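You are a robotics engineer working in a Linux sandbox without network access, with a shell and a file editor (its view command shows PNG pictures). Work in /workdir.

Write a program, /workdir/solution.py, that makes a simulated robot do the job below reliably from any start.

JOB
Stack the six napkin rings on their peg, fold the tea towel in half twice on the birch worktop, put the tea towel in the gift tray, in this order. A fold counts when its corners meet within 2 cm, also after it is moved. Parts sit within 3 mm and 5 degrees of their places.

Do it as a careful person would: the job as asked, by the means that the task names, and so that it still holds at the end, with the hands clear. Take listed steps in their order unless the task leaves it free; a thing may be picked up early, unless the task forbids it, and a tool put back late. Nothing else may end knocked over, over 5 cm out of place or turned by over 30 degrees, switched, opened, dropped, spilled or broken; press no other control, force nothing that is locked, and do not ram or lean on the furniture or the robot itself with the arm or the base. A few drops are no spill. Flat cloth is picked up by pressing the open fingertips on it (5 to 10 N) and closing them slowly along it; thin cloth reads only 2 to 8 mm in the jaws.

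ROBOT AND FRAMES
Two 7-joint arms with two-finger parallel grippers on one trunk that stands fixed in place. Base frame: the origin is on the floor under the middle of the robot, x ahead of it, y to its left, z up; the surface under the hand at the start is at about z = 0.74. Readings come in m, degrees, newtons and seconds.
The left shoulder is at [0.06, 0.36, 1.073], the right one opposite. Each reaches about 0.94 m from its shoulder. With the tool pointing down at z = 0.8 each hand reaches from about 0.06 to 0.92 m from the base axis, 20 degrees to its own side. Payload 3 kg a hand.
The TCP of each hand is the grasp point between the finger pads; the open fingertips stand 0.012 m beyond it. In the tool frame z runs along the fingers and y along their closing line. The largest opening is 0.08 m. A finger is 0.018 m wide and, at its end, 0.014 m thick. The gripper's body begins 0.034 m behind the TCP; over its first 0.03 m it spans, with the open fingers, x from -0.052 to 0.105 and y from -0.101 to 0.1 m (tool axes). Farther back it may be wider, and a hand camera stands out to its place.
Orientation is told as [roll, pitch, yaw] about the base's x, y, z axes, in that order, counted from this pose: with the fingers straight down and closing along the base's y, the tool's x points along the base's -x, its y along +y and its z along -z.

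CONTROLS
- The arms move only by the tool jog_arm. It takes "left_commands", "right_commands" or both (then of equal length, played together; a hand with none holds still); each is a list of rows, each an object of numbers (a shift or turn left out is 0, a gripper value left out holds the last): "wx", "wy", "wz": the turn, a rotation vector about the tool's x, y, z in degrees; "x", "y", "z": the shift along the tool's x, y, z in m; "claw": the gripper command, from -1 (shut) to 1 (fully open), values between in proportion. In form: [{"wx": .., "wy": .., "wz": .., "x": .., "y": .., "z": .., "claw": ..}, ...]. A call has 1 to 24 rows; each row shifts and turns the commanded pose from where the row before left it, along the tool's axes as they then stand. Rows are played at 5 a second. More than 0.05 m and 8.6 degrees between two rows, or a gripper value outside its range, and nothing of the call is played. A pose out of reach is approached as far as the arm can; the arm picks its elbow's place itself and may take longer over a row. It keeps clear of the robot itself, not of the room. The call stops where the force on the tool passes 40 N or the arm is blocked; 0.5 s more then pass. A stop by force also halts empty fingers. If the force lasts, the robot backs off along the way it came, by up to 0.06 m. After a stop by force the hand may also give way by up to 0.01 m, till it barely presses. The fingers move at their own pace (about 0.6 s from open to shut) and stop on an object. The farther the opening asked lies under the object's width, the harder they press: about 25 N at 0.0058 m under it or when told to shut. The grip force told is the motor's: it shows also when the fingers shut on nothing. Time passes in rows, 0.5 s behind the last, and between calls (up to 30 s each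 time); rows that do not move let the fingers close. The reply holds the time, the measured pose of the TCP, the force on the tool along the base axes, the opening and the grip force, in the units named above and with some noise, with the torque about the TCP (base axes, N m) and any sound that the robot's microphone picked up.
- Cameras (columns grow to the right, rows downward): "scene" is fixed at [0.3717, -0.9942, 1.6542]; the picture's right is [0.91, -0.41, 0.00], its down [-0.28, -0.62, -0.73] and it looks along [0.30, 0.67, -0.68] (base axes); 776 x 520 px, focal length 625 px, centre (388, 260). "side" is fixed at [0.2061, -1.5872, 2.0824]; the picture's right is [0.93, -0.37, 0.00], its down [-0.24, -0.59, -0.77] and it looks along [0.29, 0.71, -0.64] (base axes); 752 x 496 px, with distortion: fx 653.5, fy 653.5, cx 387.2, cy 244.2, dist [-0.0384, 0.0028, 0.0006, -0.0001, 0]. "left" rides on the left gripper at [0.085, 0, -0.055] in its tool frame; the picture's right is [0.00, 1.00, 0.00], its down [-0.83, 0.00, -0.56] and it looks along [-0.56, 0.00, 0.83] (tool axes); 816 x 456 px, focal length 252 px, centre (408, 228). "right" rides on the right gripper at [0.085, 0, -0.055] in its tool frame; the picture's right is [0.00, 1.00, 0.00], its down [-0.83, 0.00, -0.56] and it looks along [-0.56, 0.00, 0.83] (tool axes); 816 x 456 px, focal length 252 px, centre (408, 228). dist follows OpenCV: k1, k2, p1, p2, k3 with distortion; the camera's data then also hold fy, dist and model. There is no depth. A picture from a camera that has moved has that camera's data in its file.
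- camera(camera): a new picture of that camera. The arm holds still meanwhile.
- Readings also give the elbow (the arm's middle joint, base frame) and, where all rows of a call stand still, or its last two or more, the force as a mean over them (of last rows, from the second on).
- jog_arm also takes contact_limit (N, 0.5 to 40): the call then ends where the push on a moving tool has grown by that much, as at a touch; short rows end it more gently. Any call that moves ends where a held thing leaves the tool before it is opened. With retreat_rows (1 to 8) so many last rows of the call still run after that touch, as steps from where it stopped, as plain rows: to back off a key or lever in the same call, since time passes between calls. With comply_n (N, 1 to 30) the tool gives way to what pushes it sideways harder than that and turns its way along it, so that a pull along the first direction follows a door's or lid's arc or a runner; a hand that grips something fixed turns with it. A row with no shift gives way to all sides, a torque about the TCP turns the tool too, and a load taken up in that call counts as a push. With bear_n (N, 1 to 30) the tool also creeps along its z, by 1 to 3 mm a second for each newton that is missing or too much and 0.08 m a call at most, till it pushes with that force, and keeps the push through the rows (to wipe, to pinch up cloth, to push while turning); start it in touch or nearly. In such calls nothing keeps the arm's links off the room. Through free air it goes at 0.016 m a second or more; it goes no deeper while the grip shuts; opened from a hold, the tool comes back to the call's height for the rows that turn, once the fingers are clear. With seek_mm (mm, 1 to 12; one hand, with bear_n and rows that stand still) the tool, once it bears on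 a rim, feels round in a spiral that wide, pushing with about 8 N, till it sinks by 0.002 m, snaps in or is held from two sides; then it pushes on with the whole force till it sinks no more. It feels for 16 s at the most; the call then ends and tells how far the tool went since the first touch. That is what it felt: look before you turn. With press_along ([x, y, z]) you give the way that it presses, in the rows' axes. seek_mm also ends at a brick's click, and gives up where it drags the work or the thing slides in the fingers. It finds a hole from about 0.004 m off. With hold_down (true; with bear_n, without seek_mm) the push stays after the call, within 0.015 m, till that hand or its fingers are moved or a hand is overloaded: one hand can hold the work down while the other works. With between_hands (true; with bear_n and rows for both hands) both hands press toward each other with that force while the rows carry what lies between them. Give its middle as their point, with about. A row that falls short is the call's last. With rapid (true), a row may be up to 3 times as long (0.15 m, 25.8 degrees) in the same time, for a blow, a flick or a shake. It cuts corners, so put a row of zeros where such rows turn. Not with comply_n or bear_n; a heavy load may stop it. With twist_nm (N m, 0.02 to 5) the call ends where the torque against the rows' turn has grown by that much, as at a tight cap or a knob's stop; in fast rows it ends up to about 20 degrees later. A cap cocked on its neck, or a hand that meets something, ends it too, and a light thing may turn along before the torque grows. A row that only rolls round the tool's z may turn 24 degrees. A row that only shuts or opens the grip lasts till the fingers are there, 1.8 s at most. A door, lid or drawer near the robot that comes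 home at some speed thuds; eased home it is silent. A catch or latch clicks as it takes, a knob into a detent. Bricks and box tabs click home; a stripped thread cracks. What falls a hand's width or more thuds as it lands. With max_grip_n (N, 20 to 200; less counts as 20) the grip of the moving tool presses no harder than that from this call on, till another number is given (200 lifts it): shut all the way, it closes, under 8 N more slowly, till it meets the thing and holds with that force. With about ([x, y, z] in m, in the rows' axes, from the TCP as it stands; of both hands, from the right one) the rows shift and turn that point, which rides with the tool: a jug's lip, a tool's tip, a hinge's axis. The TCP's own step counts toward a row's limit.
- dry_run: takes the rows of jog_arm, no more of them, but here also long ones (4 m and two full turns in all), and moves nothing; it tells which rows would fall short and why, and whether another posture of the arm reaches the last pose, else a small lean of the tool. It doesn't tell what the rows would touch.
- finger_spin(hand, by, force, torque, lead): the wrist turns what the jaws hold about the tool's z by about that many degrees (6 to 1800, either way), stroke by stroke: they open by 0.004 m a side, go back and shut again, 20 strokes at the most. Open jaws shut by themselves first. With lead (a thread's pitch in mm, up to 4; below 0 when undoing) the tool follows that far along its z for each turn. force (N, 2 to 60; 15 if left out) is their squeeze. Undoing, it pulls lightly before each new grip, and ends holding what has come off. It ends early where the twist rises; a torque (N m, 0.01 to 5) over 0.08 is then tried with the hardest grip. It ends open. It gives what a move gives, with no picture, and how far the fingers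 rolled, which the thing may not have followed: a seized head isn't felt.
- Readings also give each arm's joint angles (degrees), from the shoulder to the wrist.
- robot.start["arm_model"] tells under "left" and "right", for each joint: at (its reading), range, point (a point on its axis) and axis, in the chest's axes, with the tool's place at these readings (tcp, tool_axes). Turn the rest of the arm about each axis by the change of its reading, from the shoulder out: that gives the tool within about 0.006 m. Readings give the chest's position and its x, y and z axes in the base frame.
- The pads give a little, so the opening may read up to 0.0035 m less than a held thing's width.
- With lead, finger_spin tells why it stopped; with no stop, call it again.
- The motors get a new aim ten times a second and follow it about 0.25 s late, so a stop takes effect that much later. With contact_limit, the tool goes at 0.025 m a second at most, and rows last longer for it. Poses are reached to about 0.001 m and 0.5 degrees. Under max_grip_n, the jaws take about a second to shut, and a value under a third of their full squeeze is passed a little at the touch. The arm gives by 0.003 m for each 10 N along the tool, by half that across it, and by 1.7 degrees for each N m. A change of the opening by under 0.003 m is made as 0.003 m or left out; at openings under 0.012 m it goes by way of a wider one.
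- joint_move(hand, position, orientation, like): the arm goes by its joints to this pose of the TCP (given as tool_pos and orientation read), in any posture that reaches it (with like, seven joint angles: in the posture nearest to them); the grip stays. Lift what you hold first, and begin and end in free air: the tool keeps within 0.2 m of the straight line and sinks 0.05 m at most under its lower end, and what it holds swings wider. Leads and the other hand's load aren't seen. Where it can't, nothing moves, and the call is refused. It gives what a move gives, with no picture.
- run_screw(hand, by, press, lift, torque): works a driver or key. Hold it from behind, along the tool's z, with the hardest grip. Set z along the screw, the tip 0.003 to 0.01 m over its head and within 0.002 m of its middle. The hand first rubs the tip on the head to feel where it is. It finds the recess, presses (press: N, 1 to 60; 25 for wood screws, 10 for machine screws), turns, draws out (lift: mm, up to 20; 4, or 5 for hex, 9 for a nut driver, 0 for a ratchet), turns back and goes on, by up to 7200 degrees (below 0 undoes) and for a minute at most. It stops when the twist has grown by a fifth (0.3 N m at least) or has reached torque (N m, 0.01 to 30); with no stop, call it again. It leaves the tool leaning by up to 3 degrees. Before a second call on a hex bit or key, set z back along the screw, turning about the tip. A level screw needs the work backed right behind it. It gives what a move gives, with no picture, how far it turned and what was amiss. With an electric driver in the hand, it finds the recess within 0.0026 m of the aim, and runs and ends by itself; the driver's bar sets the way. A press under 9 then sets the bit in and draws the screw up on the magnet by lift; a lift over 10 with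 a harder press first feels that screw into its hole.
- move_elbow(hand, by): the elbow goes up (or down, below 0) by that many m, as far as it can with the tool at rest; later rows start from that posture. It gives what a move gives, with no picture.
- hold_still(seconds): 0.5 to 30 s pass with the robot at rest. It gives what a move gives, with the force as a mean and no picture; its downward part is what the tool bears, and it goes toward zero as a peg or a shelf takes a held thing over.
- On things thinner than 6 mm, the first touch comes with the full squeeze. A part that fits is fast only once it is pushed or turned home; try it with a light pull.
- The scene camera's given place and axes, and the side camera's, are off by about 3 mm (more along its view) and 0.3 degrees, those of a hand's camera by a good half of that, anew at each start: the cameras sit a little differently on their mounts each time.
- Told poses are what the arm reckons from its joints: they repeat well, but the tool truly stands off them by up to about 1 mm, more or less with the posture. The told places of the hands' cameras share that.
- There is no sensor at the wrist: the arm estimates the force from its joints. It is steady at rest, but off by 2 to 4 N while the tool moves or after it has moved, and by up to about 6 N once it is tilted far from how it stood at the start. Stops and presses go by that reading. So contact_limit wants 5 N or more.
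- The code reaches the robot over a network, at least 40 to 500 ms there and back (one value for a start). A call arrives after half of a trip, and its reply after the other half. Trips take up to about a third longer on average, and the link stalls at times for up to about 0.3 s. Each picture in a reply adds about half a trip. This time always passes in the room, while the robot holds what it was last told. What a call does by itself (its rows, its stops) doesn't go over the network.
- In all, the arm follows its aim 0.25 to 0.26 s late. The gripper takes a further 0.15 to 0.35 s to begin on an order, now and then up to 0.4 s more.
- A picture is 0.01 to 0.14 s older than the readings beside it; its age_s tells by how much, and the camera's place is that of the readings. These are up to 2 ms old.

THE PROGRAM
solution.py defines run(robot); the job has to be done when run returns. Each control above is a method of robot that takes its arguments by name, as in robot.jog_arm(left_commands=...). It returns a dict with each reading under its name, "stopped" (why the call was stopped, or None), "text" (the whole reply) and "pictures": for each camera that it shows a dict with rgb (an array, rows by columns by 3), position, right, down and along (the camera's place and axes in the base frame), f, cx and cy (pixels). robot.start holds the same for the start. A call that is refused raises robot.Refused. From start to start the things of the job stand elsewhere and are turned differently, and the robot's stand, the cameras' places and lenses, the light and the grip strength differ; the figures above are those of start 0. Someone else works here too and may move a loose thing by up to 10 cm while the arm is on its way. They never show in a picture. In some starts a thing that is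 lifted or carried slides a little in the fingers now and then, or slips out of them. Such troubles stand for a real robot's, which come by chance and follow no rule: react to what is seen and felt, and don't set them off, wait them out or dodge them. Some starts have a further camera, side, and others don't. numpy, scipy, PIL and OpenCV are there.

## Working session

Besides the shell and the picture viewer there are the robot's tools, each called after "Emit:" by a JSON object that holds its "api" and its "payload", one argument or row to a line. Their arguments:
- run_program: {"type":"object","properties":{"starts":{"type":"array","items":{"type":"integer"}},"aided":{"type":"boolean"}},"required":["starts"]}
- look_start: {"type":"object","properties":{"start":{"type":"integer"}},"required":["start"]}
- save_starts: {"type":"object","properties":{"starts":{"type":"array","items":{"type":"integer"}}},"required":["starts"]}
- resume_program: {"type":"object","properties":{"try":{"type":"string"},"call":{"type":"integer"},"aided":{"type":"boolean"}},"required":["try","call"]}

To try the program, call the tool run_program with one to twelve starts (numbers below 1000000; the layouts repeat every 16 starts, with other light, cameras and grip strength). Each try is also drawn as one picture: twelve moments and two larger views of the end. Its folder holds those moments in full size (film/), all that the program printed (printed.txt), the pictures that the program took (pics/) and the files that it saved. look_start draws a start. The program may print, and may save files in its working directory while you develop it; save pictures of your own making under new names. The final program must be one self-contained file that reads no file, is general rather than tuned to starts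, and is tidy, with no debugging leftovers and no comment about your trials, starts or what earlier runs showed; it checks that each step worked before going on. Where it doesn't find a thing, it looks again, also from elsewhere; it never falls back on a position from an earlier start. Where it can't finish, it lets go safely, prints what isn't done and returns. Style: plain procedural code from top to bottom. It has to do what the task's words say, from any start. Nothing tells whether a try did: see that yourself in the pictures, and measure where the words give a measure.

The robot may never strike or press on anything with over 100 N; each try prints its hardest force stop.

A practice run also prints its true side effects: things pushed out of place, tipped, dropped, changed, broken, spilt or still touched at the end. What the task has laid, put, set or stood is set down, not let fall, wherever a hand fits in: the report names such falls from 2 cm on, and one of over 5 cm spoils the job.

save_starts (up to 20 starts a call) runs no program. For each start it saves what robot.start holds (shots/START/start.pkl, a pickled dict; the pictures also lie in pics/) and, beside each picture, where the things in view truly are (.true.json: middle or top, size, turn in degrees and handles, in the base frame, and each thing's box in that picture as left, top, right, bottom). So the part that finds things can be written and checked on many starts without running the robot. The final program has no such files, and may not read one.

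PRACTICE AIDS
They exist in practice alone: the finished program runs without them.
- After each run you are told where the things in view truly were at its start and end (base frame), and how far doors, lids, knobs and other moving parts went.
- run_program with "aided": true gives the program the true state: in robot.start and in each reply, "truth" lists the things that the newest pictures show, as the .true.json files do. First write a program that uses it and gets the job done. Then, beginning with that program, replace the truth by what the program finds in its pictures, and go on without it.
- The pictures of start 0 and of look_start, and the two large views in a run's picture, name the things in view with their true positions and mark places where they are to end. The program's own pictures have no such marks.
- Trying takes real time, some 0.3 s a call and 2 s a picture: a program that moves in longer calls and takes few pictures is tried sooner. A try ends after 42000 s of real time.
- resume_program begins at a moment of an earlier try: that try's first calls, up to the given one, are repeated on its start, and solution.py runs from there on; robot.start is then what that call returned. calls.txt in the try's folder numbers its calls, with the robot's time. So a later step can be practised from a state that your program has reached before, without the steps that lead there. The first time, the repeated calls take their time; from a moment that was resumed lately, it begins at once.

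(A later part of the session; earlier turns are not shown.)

```bash
cd /workdir; cat exp/y0.py exp/r0.py exp/c0.py exp/m0.py exp/a0.py
```

```text
def go(f):
    global _run
    def g(robot):
        cell = {'robot': robot, 'now': robot.start, 'mount': {'left': [], 'right': []}, 'wall': np.inf,
                'near edge': {10: .25, 14: .35}.get(START % 16, .3), 'board': None, 'tray': None, 'peg': None, 'stacked': 0, 'rings': []}
        try: f(cell)
        except GiveUp as e: say('GiveUp:', e)
    _run = g
def index(first): return (START - first) // 16 * 2 + (START % 16 == 14)
def to_half(cell):
    travel(cell, {'right': [pose((0.5, -0.2, LOOK_HEIGHT))]})
    return first_fold(cell, survey_worktop(cell)['centre'])
def pinch_on(cell, hands, force, toward, step=.006):
    """close; the TCP drifts toward the finger that stays (a base direction), or not at all"""
    for _ in range(3):
        rows = {}
        for h in hands:
            s = 0 if toward is None else np.sign(axes_of(hand_pose(cell, h))[:2, 1] @ toward); rows[h] = []
            for gap in np.arange(max(opening(cell, k) for k in hands) - step, 0.011, -step):
                rows[h] += [{'y': float(step / 2 * s)}] * (toward is not None) + [{'claw': claw_for(gap)}]
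            rows[h] += [{'claw': -1.0}, {}]
        if not play(cell, rows, bear_n=force): break
    return holds_cloth(cell, hands)
def unpinch(cell, hands, force, toward, w, step=.008):
    rows = {}
    for h in hands:
        s = 0 if toward is None else -np.sign(axes_of(hand_pose(cell, h))[:2, 1] @ toward); rows[h] = []
        for gap in np.arange(.016, w + .001, step):
            rows[h] += [{'y': float(step / 2 * s)}] * (toward is not None) + [{'claw': claw_for(gap)}]
    play(cell, rows, bear_n=force)
def where(cell, tag, cam='scene'):
    C = true_corners(cell, cam); L = hand_pose(cell, 'left')
    if C is not None: say(tag, 'x', ints(C[:, 0] - L[0]), 'y', ints(C[:, 1] - L[1]), 'z', ints(C[:, 2] - TOP), 'L', ints(L[:3]), 'w', mm([opening(cell, h) for h in HANDS]), 'top', round(truth('tea towel')[0]['top_z'] * 1000 - 740))
def edge_fold(cell, near, d, w, hl, hr, short, low, brush, force=7):
    towel = see_cloth(cell, near, HALF_SIZE, 0.012); far, close = towel['corners'][2:]
    angle = np.degrees(np.arctan2(*(far - close)[::-1])); Q = turn2(angle); half = (.228 - hl - hr) / 2; Y = (-90., 90.)
    mid = far + Q @ [-d + w / 2, -hl - half]
    places = abreast(with_height(mid, TOP), half, angle, Y)
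    hover(cell, places, w, towel); press(cell, places, force); where(cell, 'E press')
    pinch_on(cell, HANDS, force, -Q[:, 0]); where(cell, 'E pinch'); snap(cell, 'left')
    a = (hand_pose(cell, 'left')[:2] + hand_pose(cell, 'right')[:2]) / 2; b = close + Q @ [d + short, -hl - half]
    way = [(*(a + (b - a) * (1 - np.cos(t)) / 2), TOP + .014 + (low - .002) * t / np.pi + .105 * np.sin(t), angle, 0) for t in np.linspace(0, np.pi, 11)]
    carry(cell, way, half, Y, .016); where(cell, 'E laid'); snap(cell, 'left')
    set_opening(cell, HANDS, .03 if brush else .06); where(cell, 'E open'); snap(cell, 'left')
    if brush: travel(cell, {h: [hand_pose(cell, h) + pose((*(-brush * Q[:, 0]), 0))] for h in HANDS}, step=.01)
    rise(cell, HANDS, .81); where(cell, 'E free'); snap(cell, 'left'); rel(cell, 'free', 0, None)
    return close + Q @ [.086, -.114]
def ridge_fold(cell, near, hr, offr, offl=-.003, w=.08, hl=.025):
    towel = see_cloth(cell, near, HALF_SIZE, 0.012); far, close = towel['corners'][2:]; yaws = (-90., 90.)
    Q = turn2(np.degrees(np.arctan2(*(far - close)[::-1])))
    L, R = ((far + close) / 2 + Q @ v for v in ([offl, -hl], [offr, hr - .228]))
    half_gap = np.linalg.norm(L - R) / 2; near = (L + R) / 2; angle = np.degrees(np.arctan2(*(L - R)[::-1])) - 90
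    take_pleat(cell, towel, abreast(with_height(near, TOP), half_gap, angle, yaws), w, 10)
    x, y, high = work_line(cell) - 0.125, near[1], TOP + 0.185
    lay = [(x + onward, y, TOP + height, 0, 0) for onward, height in ((0.0, 0.185), (0.12, 0.14), (0.23, 0.06), (0.27, 0.025))]
    carry(cell, [(*near, TOP + 0.014, angle, 0), (*near, high, angle, 0), lay[0]], half_gap, yaws, 0.014)
    cell['now'] = cell['robot'].hold_still(seconds=1.0)
    carry(cell, lay, half_gap, yaws, 0.016)
    release_crease(cell, 0.035, (0.035, 0.0, 0.005)); rel(cell, 'free', 0)
    return np.array([x + 0.2, L[1] - .09])
def pleat_trial(cell, near, side, g, w, aside, force, shift, anchor=True):
    """side 1: by the first crease (toward -y), 0: by the second (toward +x); carried along shift"""
    packet = see_cloth(cell, near, PACKET_SIZE, 0.04)
    travel(cell, {'left': [pose((0.55, 0.33, LOOK_HEIGHT))]})
    heading = packet['yaw'] - 90 * side; Q = turn2(heading); d = Q[:, 0]
    q = (packet['outline'] - packet['centre']) @ Q
    front = np.median(q[(abs(q[:, 1] - aside) < .02) & (q[:, 0] > 0), 0])
    place = {'right': pose(with_height(packet['centre'] + Q @ [front - g, aside], TOP), heading + 90)}
    hover(cell, place, w, packet); press(cell, place, force)
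    pinch_on(cell, ['right'], force, -d if anchor else None); say('T', side, g, w, aside, 'w', mm(opening(cell, 'right'))); rel(cell, 'gripped', packet['yaw'])
    p = hand_pose(cell, 'right'); e = p + pose((*(shift * d), 0))
    move(cell, {'right': [at_height(p, TOP + .065), at_height(e - pose((*(.04 * d), 0)), TOP + .065), at_height(e, TOP + .02)]}, step=.01); rel(cell, 'moved', packet['yaw'])
    play(cell, {'right': [{}] * 5}, bear_n=6); unpinch(cell, ['right'], 6, -d, w)
    rise(cell, ['right'], .83); rel(cell, 'end', packet['yaw']); snap(cell, 'right')
    return packet['centre'] + shift * d
def new_cell(robot, wall=.58, near=.3):
    return {'robot': robot, 'now': robot.start, 'mount': {'left': [], 'right': []}, 'wall': wall, 'near edge': near,
            'board': rectangle_corners(np.array([.5, .45]), 0, BOARD_SIZE), 'tray': None, 'peg': (np.array([.6, .35, BOARD_TOP]), UP), 'stacked': 6, 'rings': []}
def resumed(f, **k):
    global _run
    def g(robot):
        try: f(new_cell(robot, **k))
        except GiveUp as e: say('GiveUp:', e)
    _run = g
RUN = int(os.path.basename(os.getcwd()).split('_')[0]) if 'start' in os.getcwd() else 0
def find_packet(cell):
    L, R = hand_pose(cell, 'left'), hand_pose(cell, 'right')
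    near = (L[:2] + R[:2]) / 2 - [0.105, 0]
    return see_cloth(cell, near, PACKET_SIZE, 0.04)
def edges(packet):
    """outline in the packet's frame"""
    Q = turn2(packet['yaw']); return Q, (packet['outline'] - packet['centre']) @ Q
def side_look(cell, target, yaw, lean=45, back=0.05, z=.815):
    d = turn2(yaw)[:, 0]
    p = pose((*(target - back * d), z), yaw, -lean * d)
    move(cell, {'right': [at_height(p, 0.9), p]}, width=0.08); snap(cell, 'right'); move(cell, {'right': [at_height(p, 0.9)]})
def push_trial(cell, packet, along, z, by, width=0.0):
    Q, q = edges(packet); x0 = np.median(q[(abs(q[:, 1]) < .08) & (q[:, 0] < 0), 0]) + along
    y0 = q[abs(q[:, 0] - x0) < .012, 1].min()
    a, b = (pose((*(packet['centre'] + Q @ [x0, y]), TOP + TIP + z), packet['yaw']) for y in (y0 - .02, y0 - .009 + by))
    a[3] += 90; b[3] += 90
    travel(cell, {'right': [at_height(a, .9), at_height(a, .79)]}, width=width); move(cell, {'right': [a]}, step=.008)
    snap(cell, 'right'); move(cell, {'right': [b]}, step=.003); rel(cell, 'pushed %g %g %g' % (along, z, by), packet['yaw']); say(tw_txt()); snap(cell, 'right')
    move(cell, {'right': [a, at_height(a, .85)]}, step=.01); rel(cell, 'left', packet['yaw']); say(tw_txt())
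def push_series(cell, packet, along, z, bys, side=-1):
    Q, q = edges(packet); x0 = np.median(q[(abs(q[:, 1]) < .08) & (q[:, 0] < 0), 0]) + along
    y0 = side * (side * q[abs(q[:, 0] - x0) < .012, 1]).max()
    at = lambda by: pose((*(packet['centre'] + Q @ [x0, y0 + side * (.014 - by)]), TOP + TIP + z), packet['yaw'])
    a = at(-.012)
    travel(cell, {'right': [at_height(a, .9), at_height(a, .79)]}, width=0.0); move(cell, {'right': [a]}, step=.008)
    for by in bys:
        move(cell, {'right': [at(by)]}, step=.003); rel(cell, 'pushed %g %g %g' % (along, z, by), packet['yaw'], 'right'); say(tw_txt())
    move(cell, {'right': [a, at_height(a, .85)]}, step=.01); rel(cell, 'left', packet['yaw'], 'right'); say(tw_txt())
def pull_trial(cell, packet, along, z, w, inset, pulls, lift=.008):
    Q, q = edges(packet); x0 = np.median(q[(abs(q[:, 1]) < .08) & (q[:, 0] < 0), 0]) + along
    y0 = q[abs(q[:, 0] - x0) < .012, 1].min() + inset
    at = lambda dx, dy, h: pose((*(packet['centre'] + Q @ [x0 + dx, y0 + dy]), TOP + TIP + h), packet['yaw'])
    a = at(0, 0, z); R = lambda tag: (rel(cell, tag, packet['yaw'], 'right'), say(tw_txt()[:82], mm(opening(cell, 'right'))))
    travel(cell, {'right': [at_height(a, .9), at_height(a, .79)]}, width=w); move(cell, {'right': [a]}, step=.008); R('down')
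    play(cell, {'right': [{'claw': claw_for(g)} for g in np.arange(w - .008, .011, -.008)] + [{'claw': -1.0}, {}]}); R('shut')
    for dx, dy in pulls:
        move(cell, {'right': [at(dx, dy, z + lift)]}, step=.003); R('pulled %g %g' % (dx, dy))
    set_opening(cell, ['right'], w); rise(cell, ['right'], .83); R('left')
def go_r(cell, path, step): draw(cell, {'right': path}, step=step)
def solo_fold(cell, near, hh=.114, off=-.003, w=.08, force=10):
    towel = see_cloth(cell, near, HALF_SIZE, 0.012); far, close = towel['corners'][2:]
    angle = np.degrees(np.arctan2(*(far - close)[::-1])); Q = turn2(angle)
    travel(cell, {'left': [pose((0.55, 0.36, LOOK_HEIGHT))]})
    spot = (far + close) / 2 + Q @ [off, -hh]
    place = {'right': pose(with_height(spot, TOP), angle + 90)}
    hover(cell, place, w, towel); press(cell, place, force); pinch_on(cell, ['right'], force, None); say('W', mm(opening(cell, 'right'))); snap(cell, 'right'); snap(cell)
    centre, heading = cell['tray'][0], cell['tray'][1] - 90; ahead, left = turn2(heading).T
    at = lambda onward, height: pose(with_height(centre + onward * ahead + (.114 - hh) * left, TOP + height), heading + 90)
    go_r(cell, [at_height(place['right'], TOP + .014), at_height(place['right'], TOP + .185)], .014); snap(cell)
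    go_r(cell, [at(-.45, .185)], .014); cell['now'] = cell['robot'].hold_still(seconds=1.0); rel(cell, 'hang', heading)
    go_r(cell, [at(-.45 + o, h) for o, h in ((0.12, 0.14), (0.23, 0.06), (0.27, 0.025))], .016); rel(cell, 'laid', heading)
    return at, heading
def carry_on(cell, at, heading, loosen=.03):
    if loosen:
        set_opening(cell, ['right'], loosen); cell['now'] = cell['robot'].hold_still(seconds=1.0); rel(cell, 'loose', heading); snap(cell, 'right')
        set_opening(cell, ['right'], 0.0); say('W', mm(opening(cell, 'right')))
    go_r(cell, [at(-.16, .065), at(-.09, .065), at(.02, .055), at(.07, .028)], .01); rel(cell, 'in', heading)
    set_opening(cell, ['right'], .035); rise(cell, ['right'], .86); rel(cell, 'end', heading); snap(cell, 'right')
def sweep_trial(cell, packet, depth, sweep, z1, z0, w=.045, force=9, aside=0.0):
    Q, q = edges(packet); hems = np.median(q[(abs(q[:, 1]) < .08) & (q[:, 0] < -.04), 0]); tip = np.median(q[(abs(q[:, 1]) < .03) & (q[:, 0] > .04), 0])
    say('CFG', depth, sweep, z1, z0, w, force, 'length', mm(tip - hems)); yaw = packet['yaw']; d = Q[:, 0]
    at = lambda onward, z: pose(with_height(packet['centre'] + Q @ [hems + depth + w / 2 + onward, aside], TOP + TIP + z), yaw + 90)
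    hover(cell, {'right': at(sweep, 0)}, w, packet)
    travel(cell, {'right': [at(sweep, .04)]}, step=.03); move(cell, {'right': [at(sweep, z1)]}, step=.006); snap(cell, 'right')
    move(cell, {'right': [at(0, z0)]}, step=.003); rel(cell, 'swept', yaw, 'right')
    play(cell, {'right': [{}] * 6}, bear_n=force); snap(cell, 'right')
    pinch_on(cell, ['right'], force, -d); say('W', mm(opening(cell, 'right'))); rel(cell, 'gripped', yaw, 'right')
    centre, heading = cell['tray'][0], cell['tray'][1] - 90; ahead, last = turn2(heading)[:, 0], depth - 0.078
    path = [pose(with_height(centre + onward * ahead, TOP + height), heading + 90) for onward, height in ((-0.09, 0.06), (last - 0.05, 0.05), (last, 0.028))]
    draw(cell, {'right': [at_height(hand_pose(cell, 'right'), TOP + 0.06)] + path}, step=0.01); rel(cell, 'in', heading, 'right')
    set_opening(cell, ['right'], 0.035); rise(cell, ['right'], .86); rel(cell, 'end', heading, 'right')
def grip_trial(cell, packet, g, w=.045, force=9, aside=0.0, lean=0.0, back=0.0, lift=.06, step=.006):
    Q, q = edges(packet); tip = np.median(q[(abs(q[:, 1] - aside) < .015) & (q[:, 0] > .04), 0])
    say('CFG', g, w, force, aside, lean, back, lift); yaw = packet['yaw']; d = Q[:, 0]
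    place = {'right': pose(with_height(packet['centre'] + Q @ [tip - g + w / 2, aside], TOP), yaw + 90, lean * d)}
    hover(cell, place, w, packet); press(cell, place, force)
    pinch_on(cell, ['right'], force, -d, step); say('W', mm(opening(cell, 'right'))); rel(cell, 'gripped', yaw, 'right')
    if not holds_cloth(cell, ['right']): return False
    centre, heading = cell['tray'][0], cell['tray'][1] - 90; ahead, left = turn2(heading).T; last = .072
    path = [pose(with_height(centre + onward * ahead + aside * left, TOP + height), heading + 90, -back * ahead) for onward, height in ((-0.09, lift), (last - 0.05, lift - .01), (last, 0.028))]
    path[-1][4:] = 0
    draw(cell, {'right': [at_height(hand_pose(cell, 'right'), TOP + lift - .02)] + path}, step=0.01)
    set_opening(cell, ['right'], 0.035); rise(cell, ['right'], .86); rel(cell, 'end', heading, 'right')
    return True
TW = {'r': 0.0, 'l': 0.0}
def abreast(middle, half_gap, angle, yaws, lean=0.0):
    aside = with_height(turn2(angle) @ [0, half_gap], 0.0)
    k = (TW['l'], TW['r']) if TW.get('on') else (1, 1)
    return {'left': pose(middle + aside, angle + yaws[0], turn2(angle) @ [lean * k[0], 0]), 'right': pose(middle - aside, angle + yaws[1], turn2(angle) @ [lean * k[1], 0])}
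def local_spots(towel, hl, hr):
    far, close = towel['corners'][2:]; o = (far + close) / 2
    Q = turn2(np.degrees(np.arctan2(*(far - close)[::-1]))); q = (towel['outline'] - o) @ Q
    band = q[abs(q[:, 0]) < .03]; yl = np.median(band[band[:, 1] > -.1, 1]) - hl; yr = np.median(band[band[:, 1] < -.1, 1]) + hr
    def mid(y):
        b = q[(abs(q[:, 1] - y) < .012) & (abs(q[:, 0]) > .12), 0]
        return (np.median(b[b > 0]) + np.median(b[b < 0])) / 2
    say('MID', mm([mid(y) for y in (-.025, -.06, -.1, -.14, -.18, -.205)]), 'yl yr', mm([yl, yr]))
    return o + Q @ [mid(yl), yl], o + Q @ [mid(yr), yr], Q[:, 0]
def ridge2(cell, near, offl, offr, hl=.03, hr=.022, leanr=0.0, leanl=0.0, w=.08):
    say('CFG2', offl, offr, hl, hr, leanr, leanl, w)
    towel = see_cloth(cell, near, HALF_SIZE, 0.012); yaws = (-90., 90.)
    L, R, d = local_spots(towel, hl, hr); L = L + offl * d; R = R + offr * d
    half_gap = np.linalg.norm(L - R) / 2; near = (L + R) / 2; angle = np.degrees(np.arctan2(*(L - R)[::-1])) - 90
    take_pleat(cell, towel, abreast(with_height(near, TOP), half_gap, angle, yaws), w, 10)
    return lay2(cell, near, half_gap, angle, yaws, leanl, leanr)
def lay2(cell, near, half_gap, angle, yaws, leanl=0, leanr=0):
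    x, y, high = work_line(cell) - 0.125, near[1], TOP + 0.185
    TW.update(on=1, l=leanl / 50, r=leanr / 50); k = 50 * bool(leanl or leanr)
    lay = [(x + onward, y, TOP + height, 0, lean) for onward, height, lean in ((0.0, 0.185, k), (0.12, 0.14, k), (0.23, 0.06, 0), (0.27, 0.025, 0))]
    carry(cell, [(*near, TOP + 0.014, angle, 0), (*near, high, angle, 0), lay[0]], half_gap, yaws, 0.014)
    cell['now'] = cell['robot'].hold_still(seconds=1.0); rel(cell, 'hang', 0)
    carry(cell, lay, half_gap, yaws, 0.016); TW['on'] = 0
    release_crease(cell, 0.035, (0.035, 0.0, 0.005)); rel(cell, 'free', 0)
    return np.array([x + 0.2, y])
def transfer(cell, near, g, **k):
    packet = see_cloth(cell, near, PACKET_SIZE, 0.04)
    travel(cell, {'left': [pose((0.55, 0.3, LOOK_HEIGHT))]})
    packet = lay_before_tray(cell, packet); rel(cell, 'before', packet['yaw'])
    grip_trial(cell, packet, g, **k)
def across_trial(cell, packet, inset, w, anchored, force=10, end=.01, lift=.06, low=.03):
    Q, q = edges(packet); tip = np.median(q[(abs(q[:, 1]) < .04) & (q[:, 0] > .04), 0])
    say('CFG across', inset, w, anchored, force, end, lift); yaw = packet['yaw']; d, left = Q.T
    place = {'right': pose(with_height(packet['centre'] + Q @ [tip - inset, end - anchored * (w / 2 - .004)], TOP), yaw + 180)}
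    hover(cell, place, w, packet); press(cell, place, force); z0 = hand_pose(cell, 'right')[2]
    pinch_on(cell, ['right'], force, left if anchored else None); say('W', mm(opening(cell, 'right'))); rel(cell, 'gripped', yaw, 'right'); snap(cell)
    if not holds_cloth(cell, ['right']): return False
    centre, heading = cell['tray'][0], cell['tray'][1] - 90; ahead, side = turn2(heading).T; last = .088 - inset
    path = [pose(with_height(centre + onward * ahead + end * side, TOP + height), heading + 180) for onward, height in ((-0.09, lift), (last - 0.05, lift - .01), (last, low))]
    draw(cell, {'right': [at_height(hand_pose(cell, 'right'), TOP + lift - .01)] + path}, step=0.01); rel(cell, 'in', heading, 'right'); snap(cell)
    play(cell, {'right': [{}] * 6}, bear_n=6); unpinch(cell, ['right'], 6, side if anchored else None, w)
    rise(cell, ['right'], .9); rel(cell, 'end', heading, 'right')
    return True
def at_tray(cell):
    cell['near edge'] = .25; cell['tray'] = (np.array([.5, -.346]), -6.)
    return find_cloth([look(cell, 'right')], cell['board'], PACKET_SIZE, -96)
def lift_trial(cell, packet, g, w, force=10, aside=0.0, way=180, high=None, lean=0):
    heading = packet['yaw'] - 90; Q = turn2(heading); d = Q[:, 0]; q = (packet['outline'] - packet['centre']) @ Q
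    front = np.median(q[(abs(q[:, 1] - aside) < .03) & (q[:, 0] > 0), 0]); say('CFG lift', g, w, force, aside, way, high, lean)
    hy = (heading + 90 + 90) % 180 - 90; hy += 180 * (hy < -45)
    place = {'right': pose(with_height(packet['centre'] + Q @ [front - g, aside], TOP), hy)}
    hover(cell, place, w, packet); press(cell, place, force)
    pinch_on(cell, ['right'], force, -d); say('W', mm(opening(cell, 'right'))); rel(cell, 'gripped', packet['yaw'], 'right'); snap(cell)
    if not holds_cloth(cell, ['right']): return False
    tail = .228 - g - w / 2; high = high or tail + .06
    centre, final = cell['tray'][0], cell['tray'][1] + way; turn = (final - heading + 180) % 360 - 180; ahead, side = turn2(final).T
    p = hand_pose(cell, 'right'); last = tail - .114
    at = lambda onward, height, l=0: pose(with_height(centre + (last + onward) * ahead + aside * side, TOP + height), hy + turn, -l * ahead)
    draw(cell, {'right': [at_height(p - pose((*(.5 * tail * d), 0)), TOP + .7 * high), at_height(p - pose((*(.8 * tail * d), 0)), TOP + high)]}, step=.012)
    draw(cell, {'right': [at(-tail - .02, high, lean)]}, step=.014); cell['now'] = cell['robot'].hold_still(seconds=1.0); snap(cell); snap(cell, 'right')
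    draw(cell, {'right': [at(-tail - .01, tail + .02, lean), at(-.55 * tail, .85 * tail, lean), at(-.2 * tail, .45 * tail), at(0, .03)]}, step=.012); rel(cell, 'in', packet['yaw'] + turn, 'right')
    play(cell, {'right': [{}] * 6}, bear_n=6); unpinch(cell, ['right'], 6, -ahead, w)
    rise(cell, ['right'], .92); rel(cell, 'end', packet['yaw'] + turn, 'right')
    return True
def stroke_trial(cell, packet, hs, by=.01, inset=(.04, .035), w=0.0):
    Q, q = edges(packet); yaw = packet['yaw']; d, left = Q.T
    hems = np.median(q[(abs(q[:, 1] - .07) < .03) & (q[:, 0] < -.04), 0]); side = np.median(q[(abs(q[:, 0]) < .04) & (q[:, 1] > .05), 1])
    at = lambda on, z: pose((*(packet['centre'] + Q @ [hems + inset[0] - on, side - inset[1]]), z), yaw + 180)
    travel(cell, {'right': [at(0, .9), at(0, .80)]}, width=w); move(cell, {'right': [at(0, .765)]}, step=.01, contact_limit=12)
    play(cell, {'right': [{}] * 6}, bear_n=4); z0 = hand_pose(cell, 'right')[2]; say('Z0', mm(z0 - TOP - TIP)); rel(cell, 'pressed', yaw, 'right')
    for h in hs:
        move(cell, {'right': [at(0, z0 + .015), at(0, z0 + h)]}, step=.005); move(cell, {'right': [at(by, z0 + h)]}, step=.002); f = cell['now']['right_force']
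        move(cell, {'right': [at(by, z0 + .015)]}, step=.005); rel(cell, 'h %g f %s' % (h * 1000, f), yaw, 'right'); say(tw_txt()[:82])
    rise(cell, ['right'], .9); rel(cell, 'end', yaw, 'right')
def corner_trial(cell, packet, g, w, hr, z, way=-132):
    yaw = packet['yaw']; goal = np.array([.70, -.09])
    start, end = ({'right': pose(with_height(middle, TOP), a)} for middle, a in ((packet['centre'], yaw), (goal, -90)))
    slide(cell, packet, start, end); packet = see_packet(cell, goal, -90); yaw = packet['yaw']; rel(cell, 'before', yaw, None)
    Q, q = edges(packet); d, left = Q.T
    y0 = np.median(q[(abs(q[:, 0]) < .04) & (q[:, 1] < -.05), 1]) + hr; tip = np.median(q[(abs(q[:, 1] - y0 - .04) < .02) & (q[:, 0] > .04), 0])
    say('CFG corner', g, w, hr, z)
    place = {'right': pose(with_height(packet['centre'] + Q @ [tip - g + w / 2, y0], TOP), yaw + 90)}
    hover(cell, place, w, packet)
    if z: 
        move(cell, {'right': [at_height(place['right'], .79), at_height(place['right'], TOP + TIP + z)]}, step=.01); snap(cell, 'right')
        play(cell, {'right': [{'claw': claw_for(g)} for g in np.arange(w - .008, .011, -.008)] + [{'claw': -1.0}, {}]})
    else: press(cell, place, 7); snap(cell, 'right'); pinch_on(cell, ['right'], 7, -d)
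    say('W', mm(opening(cell, 'right'))); rel(cell, 'gripped', yaw, 'right')
    p = hand_pose(cell, 'right'); centre = cell['tray'][0]; e = centre + turn2(cell['tray'][1]) @ [-.105, -.07]; u = unit(e - p[:2])
    draw(cell, {'right': [at_height(p, TOP + .05), pose((*(p[:2] + .04 * u), TOP + .085), p[3]), pose((*(e - .05 * u), TOP + .06), p[3]), pose((*e, TOP + .035), p[3])]}, step=.01); rel(cell, 'in', yaw)
    set_opening(cell, ['right'], .04); rise(cell, ['right'], .92); pk = see_packet(cell, centre, -96); rel(cell, 'end', pk['yaw'], None)
def stroke2(cell, packet, trials, inset=(.04, .035), w=0.0):
    Q, q = edges(packet); yaw = packet['yaw']; d, left = Q.T
    hems = np.median(q[(abs(q[:, 1] - .07) < .03) & (q[:, 0] < -.04), 0]); side = np.median(q[(abs(q[:, 0]) < .04) & (q[:, 1] > .05), 1])
    at = lambda on, z: pose((*(packet['centre'] + Q @ [hems + inset[0] - on, side - inset[1]]), z), yaw + 180)
    travel(cell, {'right': [at(0, .9), at(0, .80)]}, width=w); move(cell, {'right': [at(0, .765)]}, step=.01, contact_limit=12)
    play(cell, {'right': [{}] * 6}, bear_n=4); z0 = hand_pose(cell, 'right')[2]; say('Z0', mm(z0 - TOP - TIP)); on = 0
    def show(tag):
        C = true_corners(cell, 'right'); q = C[:, :2] @ Q; show.q0 = getattr(show, 'q0', q)
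        say('D', tag, 'long', mm(show.q0[:, 0] - q[:, 0]), 'side', ints(q[:, 1] - show.q0[:, 1]), 'z', mm(hand_pose(cell, 'right')[2] - z0)); show.q0 = q
    show('')
    for kind, val, by, secs in trials:
        if kind == 'h':
            move(cell, {'right': [at(on, z0 + val)]}, step=.005); move(cell, {'right': [at(on + by, z0 + val)]}, step=abs(by) / secs / 5)
        else:
            play(cell, {'right': [{}] * 4}, bear_n=val); move(cell, {'right': [at(on + by, hand_pose(cell, 'right')[2])]}, step=abs(by) / secs / 5, bear_n=val)
        on += by; show((kind, val, by, secs))
    rise(cell, ['right'], .9); show('up'); rel(cell, 'end', yaw, None)
```

```bash
cd /workdir; cat src/c_flat.py src/e_rings.py
```

```text
# ---------------------------------------------------------------- finding the flat things

WORK_AREA = (0.2, -0.75), (1.0, 0.75)
CORNER_SIGNS = np.array([[-1, -1], [1, -1], [1, 1], [-1, 1]])       # near right, then anticlockwise


def birch_map(view):
    return (np.abs(view['red']) < 0.08) & (view['pale'] < 0.13) & (view['light'] > -0.4)


def board_map(view):
    return (view['pale'] > 0.2) & (view['light'] < 0.0) & (view['red'] < 0.15)


def cloth_map(view):
    """One for the white cloth and its stripes, falling to zero for the worktop."""
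    return np.clip(np.maximum(view['pale'] / 0.28, view['red'] / 0.35), 0, 1)


def rim_map(view):
    """Where wood or card is darker than the wood or card around it, as at the tray's walls."""
    brown = (view['pale'] < 0.15) & (view['red'] < 0.2)
    closed = cv2.morphologyEx(np.where(brown, np.minimum(view['light'], 0.1), -2), cv2.MORPH_CLOSE, np.ones((41, 41), np.uint8))
    return np.clip((closed - view['light']) / 0.35, 0, 1) * brown


def from_above(views, grid, make_map, unseen, agreed=False):
    """A map at the places of a grid: its mean over the views that see the place, or the least of them."""
    values = []
    for view in views:
        pixels = project(view, grid)
        values.append(np.ma.array(sample(make_map(view).astype(np.float32), pixels), mask=~in_sight(view, pixels)))
    values = np.ma.stack(values)
    return (values.min(axis=0) if agreed else values.mean(axis=0)).filled(unseen).astype(np.float32)


def worktop_edge(views, axis):
    """The x of the worktop's near edge (axis 0) or the y of its left edge, where the wall stands (axis 1), or None."""
    grid = plane_grid((0.1, 0.0), (0.8, 0.95), 0.005, TOP)
    birch = from_above(views, grid, birch_map, np.nan)
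    known, birch = ~np.isnan(birch), np.nan_to_num(birch)
    inward = (1, -1)[axis]
    step = (np.roll(birch, -2 * inward, axis) - np.roll(birch, 2 * inward, axis)) * np.roll(known, -2, axis) * np.roll(known, 2, axis)
    profile = ndimage.uniform_filter1d(step.sum(axis=1 - axis), 4)[4:-4]
    strong = np.flatnonzero((profile == ndimage.maximum_filter1d(profile, 9)) & (profile > 0.6 * profile.max()))
    return grid[0, 0, axis] + 0.005 * (4 + strong[::inward][0]) if profile.max() > 15 else None


def match_rectangle(values, grid, size, yaws, bands, allowed=True):
    """Centre, yaw and score of the rectangle that fits a map best.

    Each band (inner margin, outer margin, weight) adds the map's mean between two outlines.
    """
    step = grid[1, 0, 0] - grid[0, 0, 0]
    half = int((np.hypot(*size) / 2 + 0.05) / step)
    offsets = np.moveaxis(np.mgrid[-half:half + 1, -half:half + 1], 0, -1) * step
    best = None, None, -np.inf
    for yaw in yaws:
        outside = (np.abs(offsets @ turn2(yaw)) - np.asarray(size) / 2).max(axis=-1)
        masks = [np.clip(0.5 + np.minimum(outside - inner, outer - outside) / step, 0, 1) for inner, outer, _ in bands]
        kernel = sum(band[2] * mask / mask.sum() for band, mask in zip(bands, masks))
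        score = np.where(allowed, cv2.filter2D(values, -1, kernel, borderType=cv2.BORDER_CONSTANT), -np.inf)
        if score.max() > best[2]:
            best = grid[np.unravel_index(score.argmax(), score.shape)][:2], float(yaw), float(score.max())
    return best


def rectangle_corners(centre, yaw, size):
    return centre + CORNER_SIGNS * size / 2 @ turn2(yaw).T


def find_board(views, peg_foot):
    """The corners of the ring board at the peg, or None."""
    grid = plane_grid(*WORK_AREA, 0.005, BOARD_TOP)
    values = from_above(views, grid, board_map, 0.0) - from_above(views, grid, birch_map, 0.0)
    centre, yaw, score = match_rectangle(values, grid, BOARD_SIZE, range(-90, 90, 5), [(-1, 0, 0.5), (0, 0.03, -0.5)],
                                         allowed=np.linalg.norm(grid - peg_foot, axis=2) < 0.22)
    return rectangle_corners(centre, yaw, BOARD_SIZE) if score > 0.25 else None


def find_tray(views):
    """Centre of the tray and the yaw of its long side, or None."""
    grid = plane_grid(*WORK_AREA, 0.004, TOP + TRAY_HEIGHT / 2)
    bands = [(-0.01, 0.006, 1.0), (-0.05, -0.02, -1.0)]
    centre, yaw, score = match_rectangle(from_above(views, grid, rim_map, 0.0), grid, TRAY_SIZE, range(-90, 90, 2), bands)
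    return (centre, yaw) if score > 0.25 else None


def inside(points, corners, margin):
    """Which points lie within a margin of a convex outline, whose corners run anticlockwise."""
    sides = unit(np.roll(corners, -1, axis=0) - corners)
    inward = sides[:, ::-1] * [-1, 1]
    return (points[..., :2] @ inward.T - (corners * inward).sum(axis=1) > -margin).all(axis=-1)


def cloth_from_above(views, grid, board, unseen):
    """The cloth map without glare, which differs between views, and without the board, which is darker."""
    on_board = inside(grid, board, 0.02) * from_above(views, grid, board_map, 0.0)
    return from_above(views, grid, cloth_map, unseen, agreed=True) * (1 - on_board)


def cloth_outline(views, board, centre, yaw, size):
    """The outline of the cloth that lies about a rectangle, as points on the worktop."""
    reach = np.hypot(*size) / 2 + 0.05
    grid = plane_grid(centre - reach, centre + reach, 0.001, TOP + 0.002)
    near = inside(grid, rectangle_corners(centre, yaw, size), 0.04)
    cloth = cloth_from_above(views, grid, board, 0.0)
    mask = ndimage.binary_fill_holes((cloth > 0.55) & near).astype(np.uint8)
    contours = cv2.findContours(cv2.morphologyEx(mask, cv2.MORPH_OPEN, np.ones((3, 3), np.uint8)),
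                                cv2.RETR_EXTERNAL, cv2.CHAIN_APPROX_NONE)[0]
    if not contours:
        return None
    columns, rows = max(contours, key=cv2.contourArea)[:, 0].T
    return grid[rows, columns, :2]


def outline_corners(points, yaw):
    """The four points of an outline that stand out farthest along the diagonals."""
    along = points @ turn2(yaw) @ CORNER_SIGNS.T
    weights = np.exp((along - along.max(axis=0)) / 0.0007)
    return weights.T @ points / weights.sum(axis=0)[:, None] + 0.001 * CORNER_SIGNS @ turn2(yaw).T


def fit_rectangle(corners, size):
    """Centre and yaw of the rectangle through four corners, or the best three, and how far it misses them."""
    model = CORNER_SIGNS * size / 2
    fits = []
    for chosen in ([0, 1, 2, 3], *map(list, itertools.combinations(range(4), 3))):
        seen, own = corners[chosen], model[chosen]
        cross = (own - own.mean(axis=0)).T @ (seen - seen.mean(axis=0))
        yaw = np.degrees(np.arctan2(cross[0, 1] - cross[1, 0], np.trace(cross)))
        centre = seen.mean(axis=0) - turn2(yaw) @ own.mean(axis=0)
        fits.append((centre, yaw, np.linalg.norm(rectangle_corners(centre, yaw, size)[chosen] - seen, axis=1).max()))
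    return fits[0] if fits[0][2] < 0.004 else min(fits, key=lambda fit: fit[2])


def find_cloth(views, board, size, heading):
    """A cloth of that size, turned within 45 degrees of a heading, or None.

    Gives its centre, yaw, outline and corners, and how far the corners miss the size.
    """
    grid = plane_grid(*WORK_AREA, 0.005, TOP + 0.002)
    values = 2 * cloth_from_above(views, grid, board, 0.5) - 1
    centre, yaw, score = match_rectangle(values, grid, size, heading + np.arange(-45, 46, 3), [(-1, 0, 0.5), (0, 0.03, -0.5)],
                                         allowed=grid[..., 0] < 0.84)
    points = cloth_outline(views, board, centre, yaw, size) if score > 0.5 else None
    if points is None:
        return None
    corners = outline_corners(points, yaw)
    fitted_centre, fitted_yaw, miss = fit_rectangle(corners, size)
    if miss < 0.012:
        centre, yaw = fitted_centre, fitted_yaw
    else:
        corners = corners if miss < 0.03 else rectangle_corners(centre, yaw, size)
    return {'centre': centre, 'yaw': yaw, 'outline': points, 'corners': corners, 'miss': miss}


def bare_share(views, corners):
    """How much of what is seen well inside a cloth's corners shows the bare worktop."""
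    grid = plane_grid(corners.min(axis=0), corners.max(axis=0), 0.003, TOP + 0.002)
    birch = from_above(views, grid, birch_map, np.nan)
    seen = inside(grid, corners, -0.02) & ~np.isnan(birch)
    bare = ndimage.binary_opening(seen & (np.nan_to_num(birch) > 0.4), np.ones((3, 3)))
    return bare.sum() / max(seen.sum(), 1)


# ---------------------------------------------------------------- stacking the rings

TRAVEL_HEIGHT = BOARD_TOP + PEG_HEIGHT + 0.06
RING_OPENING = 0.064
RING_AREA = (0.22, -0.08), (0.82, 0.7)
SURVEY_POSES = [pose((0.38, 0.38, 1.0), lean=(8, 0)), pose((0.53, 0.3, 1.0)),
                pose((0.66, 0.36, 1.0)), pose((0.48, 0.14, 1.0), lean=(8, 0))]


def survey_rings(cell):
    """Find the peg, count the rings on it and find the loose ones; look from more places if some are missing."""
    rise(cell, ['left'], TRAVEL_HEIGHT)
    views = cell['ring views'] = []
    for place in SURVEY_POSES:
        straighten(cell)
        travel(cell, {'left': [place]}, width=0.08)
        views.append(look(cell, 'left'))
        if len(views) < 2:
            continue
        cell['near edge'] = cell['near edge'] or worktop_edge(views, 0)
        cell['peg'] = find_peg(views, *RING_AREA, cell['stacked'])
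        if cell['peg'] is None or cell['near edge'] is None:
            continue
        foot = cell['peg'][0]
        cell['stacked'] = count_stacked(max(views[:2], key=lambda view: np.linalg.norm(view['position'] - foot)), cell['peg'])
        loose = [ring for ring in find_rings(views, *RING_AREA) if np.linalg.norm((ring[0] - foot)[:2]) > 0.04]
        cell['rings'] = loose[:RING_COUNT - cell['stacked']]
        if len(cell['rings']) + cell['stacked'] == RING_COUNT and all(ring[2] > 0.65 for ring in cell['rings']):
            return
    if cell['peg'] is None or cell['near edge'] is None:
        raise GiveUp('the peg on the worktop was not found')
    if not cell['rings']:
        raise GiveUp('%d of the rings were not found' % (RING_COUNT - cell['stacked']))


def box_distance(points, boxes):
    """The distance of each point from the nearest of some boxes, below zero inside one."""
    beyond = np.maximum(boxes[:, None, 0] - points, points - boxes[:, None, 1])
    return (np.linalg.norm(np.maximum(beyond, 0), axis=2) + np.minimum(beyond.max(axis=2), 0)).min(axis=0)


def ring_grasps(cell, ring, like):
    """Poses for gripping a ring with the pads flat on its sides, each with its cost, the roomiest and easiest first."""
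    centre, axis = ring[:2]
    foot, peg_axis = cell['peg']
    spokes = with_height([turn2(angle)[0] for angle in range(0, 360, 15)], 0.0)
    heights = np.arange(0.02, PEG_HEIGHT - 0.01, 0.01)
    shaft = foot + heights[:, None] * peg_axis
    girth = np.where(heights < FOOT_HEIGHT + RING_HEIGHT * cell['stacked'] + 0.01, RING_RADIUS + 0.002, SHAFT_RADIUS)
    rims = [foot + FOOT_RADIUS * spokes + FOOT_HEIGHT * UP]
    rims += [other[0] + RING_RADIUS * spokes @ swing(UP, other[1]).T + 0.009 * other[1]
             for other in cell['rings'] if other is not ring]
    rims = np.concatenate(rims)
    inner, outer = RING_OPENING / 2, RING_OPENING / 2 + 0.018
    boxes = np.concatenate([HAND_BOXES, [[[-0.01, inner, -0.3], [0.01, outer, TIP]],
                                         [[-0.01, -outer, -0.3], [0.01, -inner, TIP]]]])
    corners = np.array([[box[i, 0], box[j, 1], box[1, 2]] for box in boxes for i in (0, 1) for j in (0, 1)])
    ranked = []
    for yaw, pitch in itertools.product(range(-150, 101, 10), range(-45, 46, 5)):
        axes = swing(UP, axis) @ Rotation.from_euler('yz', [pitch, yaw], degrees=True).as_matrix() @ FINGERS_DOWN
        along = axes[:, 2]
        tips = corners[8:] * [0.9, 0.9, 1] @ axes.T
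        shy = max((-0.0065 - (tips @ axis).min()) / -(along @ axis), (TOP + 0.007 - centre[2] - tips[:, 2].min()) / -along[2])
        place = centre - min(shy, 0.011) * along
        hand_up = -along
        wanting = [0.014 - (box_distance((shaft - place) @ axes, boxes) - girth).min(),
                   0.007 - box_distance((rims - place) @ axes, boxes).min(),
                   BOARD_TOP + 0.008 - (place[2] + corners[:8] @ axes[2]).min(),
                   max((place + 0.3 * hand_up)[1] + 0.09, (place[1] + corners @ axes[1]).max() + 0.015) - cell['wall'] + 0.008]
        cost = 2000 * np.maximum(wanting, 0).sum() + 0.12 * abs(pitch) + 0.02 * abs(yaw)
        cost += 0.25 * abs(np.degrees(np.arcsin(axes[2, 1]))) + 0.05 * angle_between(hand_up, UP)
        grasp = pose_of(place, axes)
        if like is not None:
            cost += 0.06 * np.linalg.norm(grasp[3:] - like[3:])
        ranked.append((cost, grasp))
    return sorted(ranked, key=lambda pair: pair[0])


def entry_for(grasp):
    return backed_off(grasp, (TRAVEL_HEIGHT - grasp[2]) / -axes_of(grasp)[2, 2])


def ring_in_hand(ring, grasp):
    """A ring's centre and axis in the axes of a hand that has closed on it."""
    return (ring[0] - grasp[:3]) @ axes_of(grasp) * [1, 0, 1], ring[1] @ axes_of(grasp)


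def choose_grasp(cell, ring, like=None):
    """The best grasp, counting also the room that the arm has on its whole way to the ring and on to the peg."""
    best = np.inf, None
    for cost, grasp in ring_grasps(cell, ring, like):
        if cost >= best[0]:
            break
        threading = [threading_pose(cell, ring_in_hand(ring, grasp), height) for height in (0.18, 0.11)]
        wall_room, joint_room = foresee(cell, [entry_for(grasp), grasp, entry_for(grasp), over_peg(cell), *threading])
        cost += 2000 * max(0.025 - wall_room, 0) + 4 * max(4 - joint_room, 0)
        best = min(best, (cost, grasp), key=lambda pair: pair[0])
    return best[1]


def pick_ring(cell, ring):
    """Look at a ring from close by and lift it; returns its centre and axis in the hand, or None."""
    grasp = choose_grasp(cell, ring)
    path = [entry_for(grasp), backed_off(grasp, 0.065)]
    for _ in range(3):
        if not move(cell, {'left': path}, width=RING_OPENING):
            return None
        view = look(cell, 'left')
        seen = fit_lying_ring([view], ring[0], [ring[1], UP], 0.004)
        if seen[2] < 0.65:
            return None
        if np.linalg.norm(seen[0] - ring[0]) < 0.004:
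            seen = fit_lying_ring([view, view] + cell['ring views'], seen[0], [seen[1], ring[1], UP], 0.002)
        cell['rings'] = [seen if other is ring else other for other in cell['rings']]
        ring, before = seen, grasp
        grasp = choose_grasp(cell, ring, like=before)
        if np.linalg.norm(grasp[:3] - before[:3]) < 0.007 and np.linalg.norm(grasp[3:] - before[3:]) < 13:
            break
        path = [entry_for(before), entry_for(grasp), backed_off(grasp, 0.065)]
    move(cell, {'left': [backed_off(grasp, 0.05), backed_off(grasp, 0.02)]}, step=0.02)
    move(cell, {'left': [grasp]}, step=0.01, contact_limit=8)
    reached = hand_pose(cell, 'left')
    if np.linalg.norm(reached[:3] - grasp[:3]) > 0.007:
        return None
    set_opening(cell, ['left'], 0.0)
    if abs(opening(cell, 'left') - 0.045) > 0.004:
        set_opening(cell, ['left'], RING_OPENING)
        return None
    cell['rings'] = [other for other in cell['rings'] if other is not ring]
    cell['picked at'] = grasp
    move(cell, {'left': [backed_off(grasp, 0.02), entry_for(grasp)]}, step=0.03)
    return ring_in_hand(ring, reached)


def holds_ring(cell):
    return opening(cell, 'left') > 0.035


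def look_in_hand(cell, held):
    """A view, and the ring's centre and axis in the hand as it shows them (None if it does not)."""
    view, now = look(cell, 'left'), hand_pose(cell, 'left')
    axes = axes_of(now)
    centre, axis, quality = fit_held_ring(view, now[:3] + axes @ held[0], axes @ held[1], axes)
    return view, ((centre - now[:3]) @ axes, axis @ axes) if quality > 0.6 else None


def over_peg(cell):
    """The upright pose from which the left camera sees the whole peg past a held ring."""
    return pose(with_height(cell['peg'][0] + [0.015, 0, 0], TRAVEL_HEIGHT + 0.005))


def check_peg(cell, view):
    """Measure the peg anew; returns False if it is no longer where it was."""
    foot, axis, quality = fit_peg([view], *cell['peg'], cell['stacked'], 0.003)
    if quality > 0.7:
        cell['peg'] = foot, axis
        return True
    cell['peg'] = find_peg([view], *RING_AREA, cell['stacked']) or cell['peg']
    return False


def threading_pose(cell, held, height):
    """The pose that holds the ring on the peg's axis with its middle that high above the peg's foot."""
    foot, axis = cell['peg']
    axes = swing(FINGERS_DOWN @ held[1], axis) @ FINGERS_DOWN
    return pose_of(foot + height * axis - axes @ held[0], axes)


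def thread_ring(cell, held):
    """Bring the held ring over the peg, lower it as far as the hand can follow, and let it go there."""
    above = PEG_HEIGHT + RING_HEIGHT / 2 + 0.008
    for attempt in range(6):
        if not holds_ring(cell):
            return
        rise(cell, ['left'], TRAVEL_HEIGHT)
        move(cell, {'left': [over_peg(cell) - pose((0.04 * (attempt % 3 == 2), 0, 0))]}, step=0.035)
        if not holds_ring(cell):
            return
        view, seen = look_in_hand(cell, held)
        held = seen or held
        if not check_peg(cell, view):
            continue
        ready = threading_pose(cell, held, above)
        move(cell, {'left': [threading_pose(cell, held, above + 0.025), ready]}, step=0.02)
        if not holds_ring(cell):
            return
        view, seen = look_in_hand(cell, held)
        held = seen or held
        foot, _, quality = fit_peg([view], *cell['peg'], cell['stacked'], 0.002)
        better = threading_pose(cell, held, above)
        if quality < 0.4 or np.linalg.norm(foot - cell['peg'][0]) > 0.005 or np.linalg.norm(better[:3] - ready[:3]) > 0.006:
            continue
        slant = -axes_of(better)[:, 2] @ cell['peg'][1]
        palm_stop = PEG_HEIGHT - SHAFT_RADIUS - (PALM + held[0][2] - SHAFT_RADIUS - 0.004) / slant
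        seat = FOOT_HEIGHT + RING_HEIGHT * (cell['stacked'] + 0.5) + 0.001
        lowest = threading_pose(cell, held, max(palm_stop, seat))
        move(cell, {'left': [better, lowest]}, step=0.008, contact_limit=6)
        now = hand_pose(cell, 'left')
        threaded = (now[:3] + axes_of(now) @ held[0] - cell['peg'][0]) @ cell['peg'][1] < PEG_HEIGHT - 0.01
        if threaded:
            set_opening(cell, ['left'], RING_OPENING)
        move(cell, {'left': [threading_pose(cell, held, above + 0.02)]}, step=0.025)
        if threaded:
            return
    put_ring_back(cell)


def put_ring_back(cell):
    grasp = cell['picked at']
    rise(cell, ['left'], TRAVEL_HEIGHT)
    travel(cell, {'left': [entry_for(grasp), backed_off(grasp, 0.03)]}, step=0.03)
    move(cell, {'left': [grasp]}, step=0.01, contact_limit=6)
    set_opening(cell, ['left'], RING_OPENING)


def stack_rings(cell):
    for _ in range(RING_COUNT + 10):
        if not cell['rings']:
            survey_rings(cell)
        if cell['stacked'] == RING_COUNT:
            return
        straighten(cell)
        ring = min(cell['rings'], key=lambda one: np.linalg.norm(one[0] - cell['peg'][0]))
        held = pick_ring(cell, ring)
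        if held is None:
            cell['rings'] = []
            continue
        thread_ring(cell, held)
        rise(cell, ['left'], TRAVEL_HEIGHT - 0.03)
        travel(cell, {'left': [over_peg(cell) - pose((0.06, 0, 0))]}, width=0.08)
        view = look(cell, 'left')
        cell['stacked'] += 1
        if not check_peg(cell, view) or count_stacked(view, cell['peg']) != cell['stacked']:
            cell['rings'] = []
        elif cell['stacked'] == RING_COUNT:
            return
        cell['stacked'] = min(cell['stacked'], RING_COUNT)
    raise GiveUp('the rings could not all be stacked')
```

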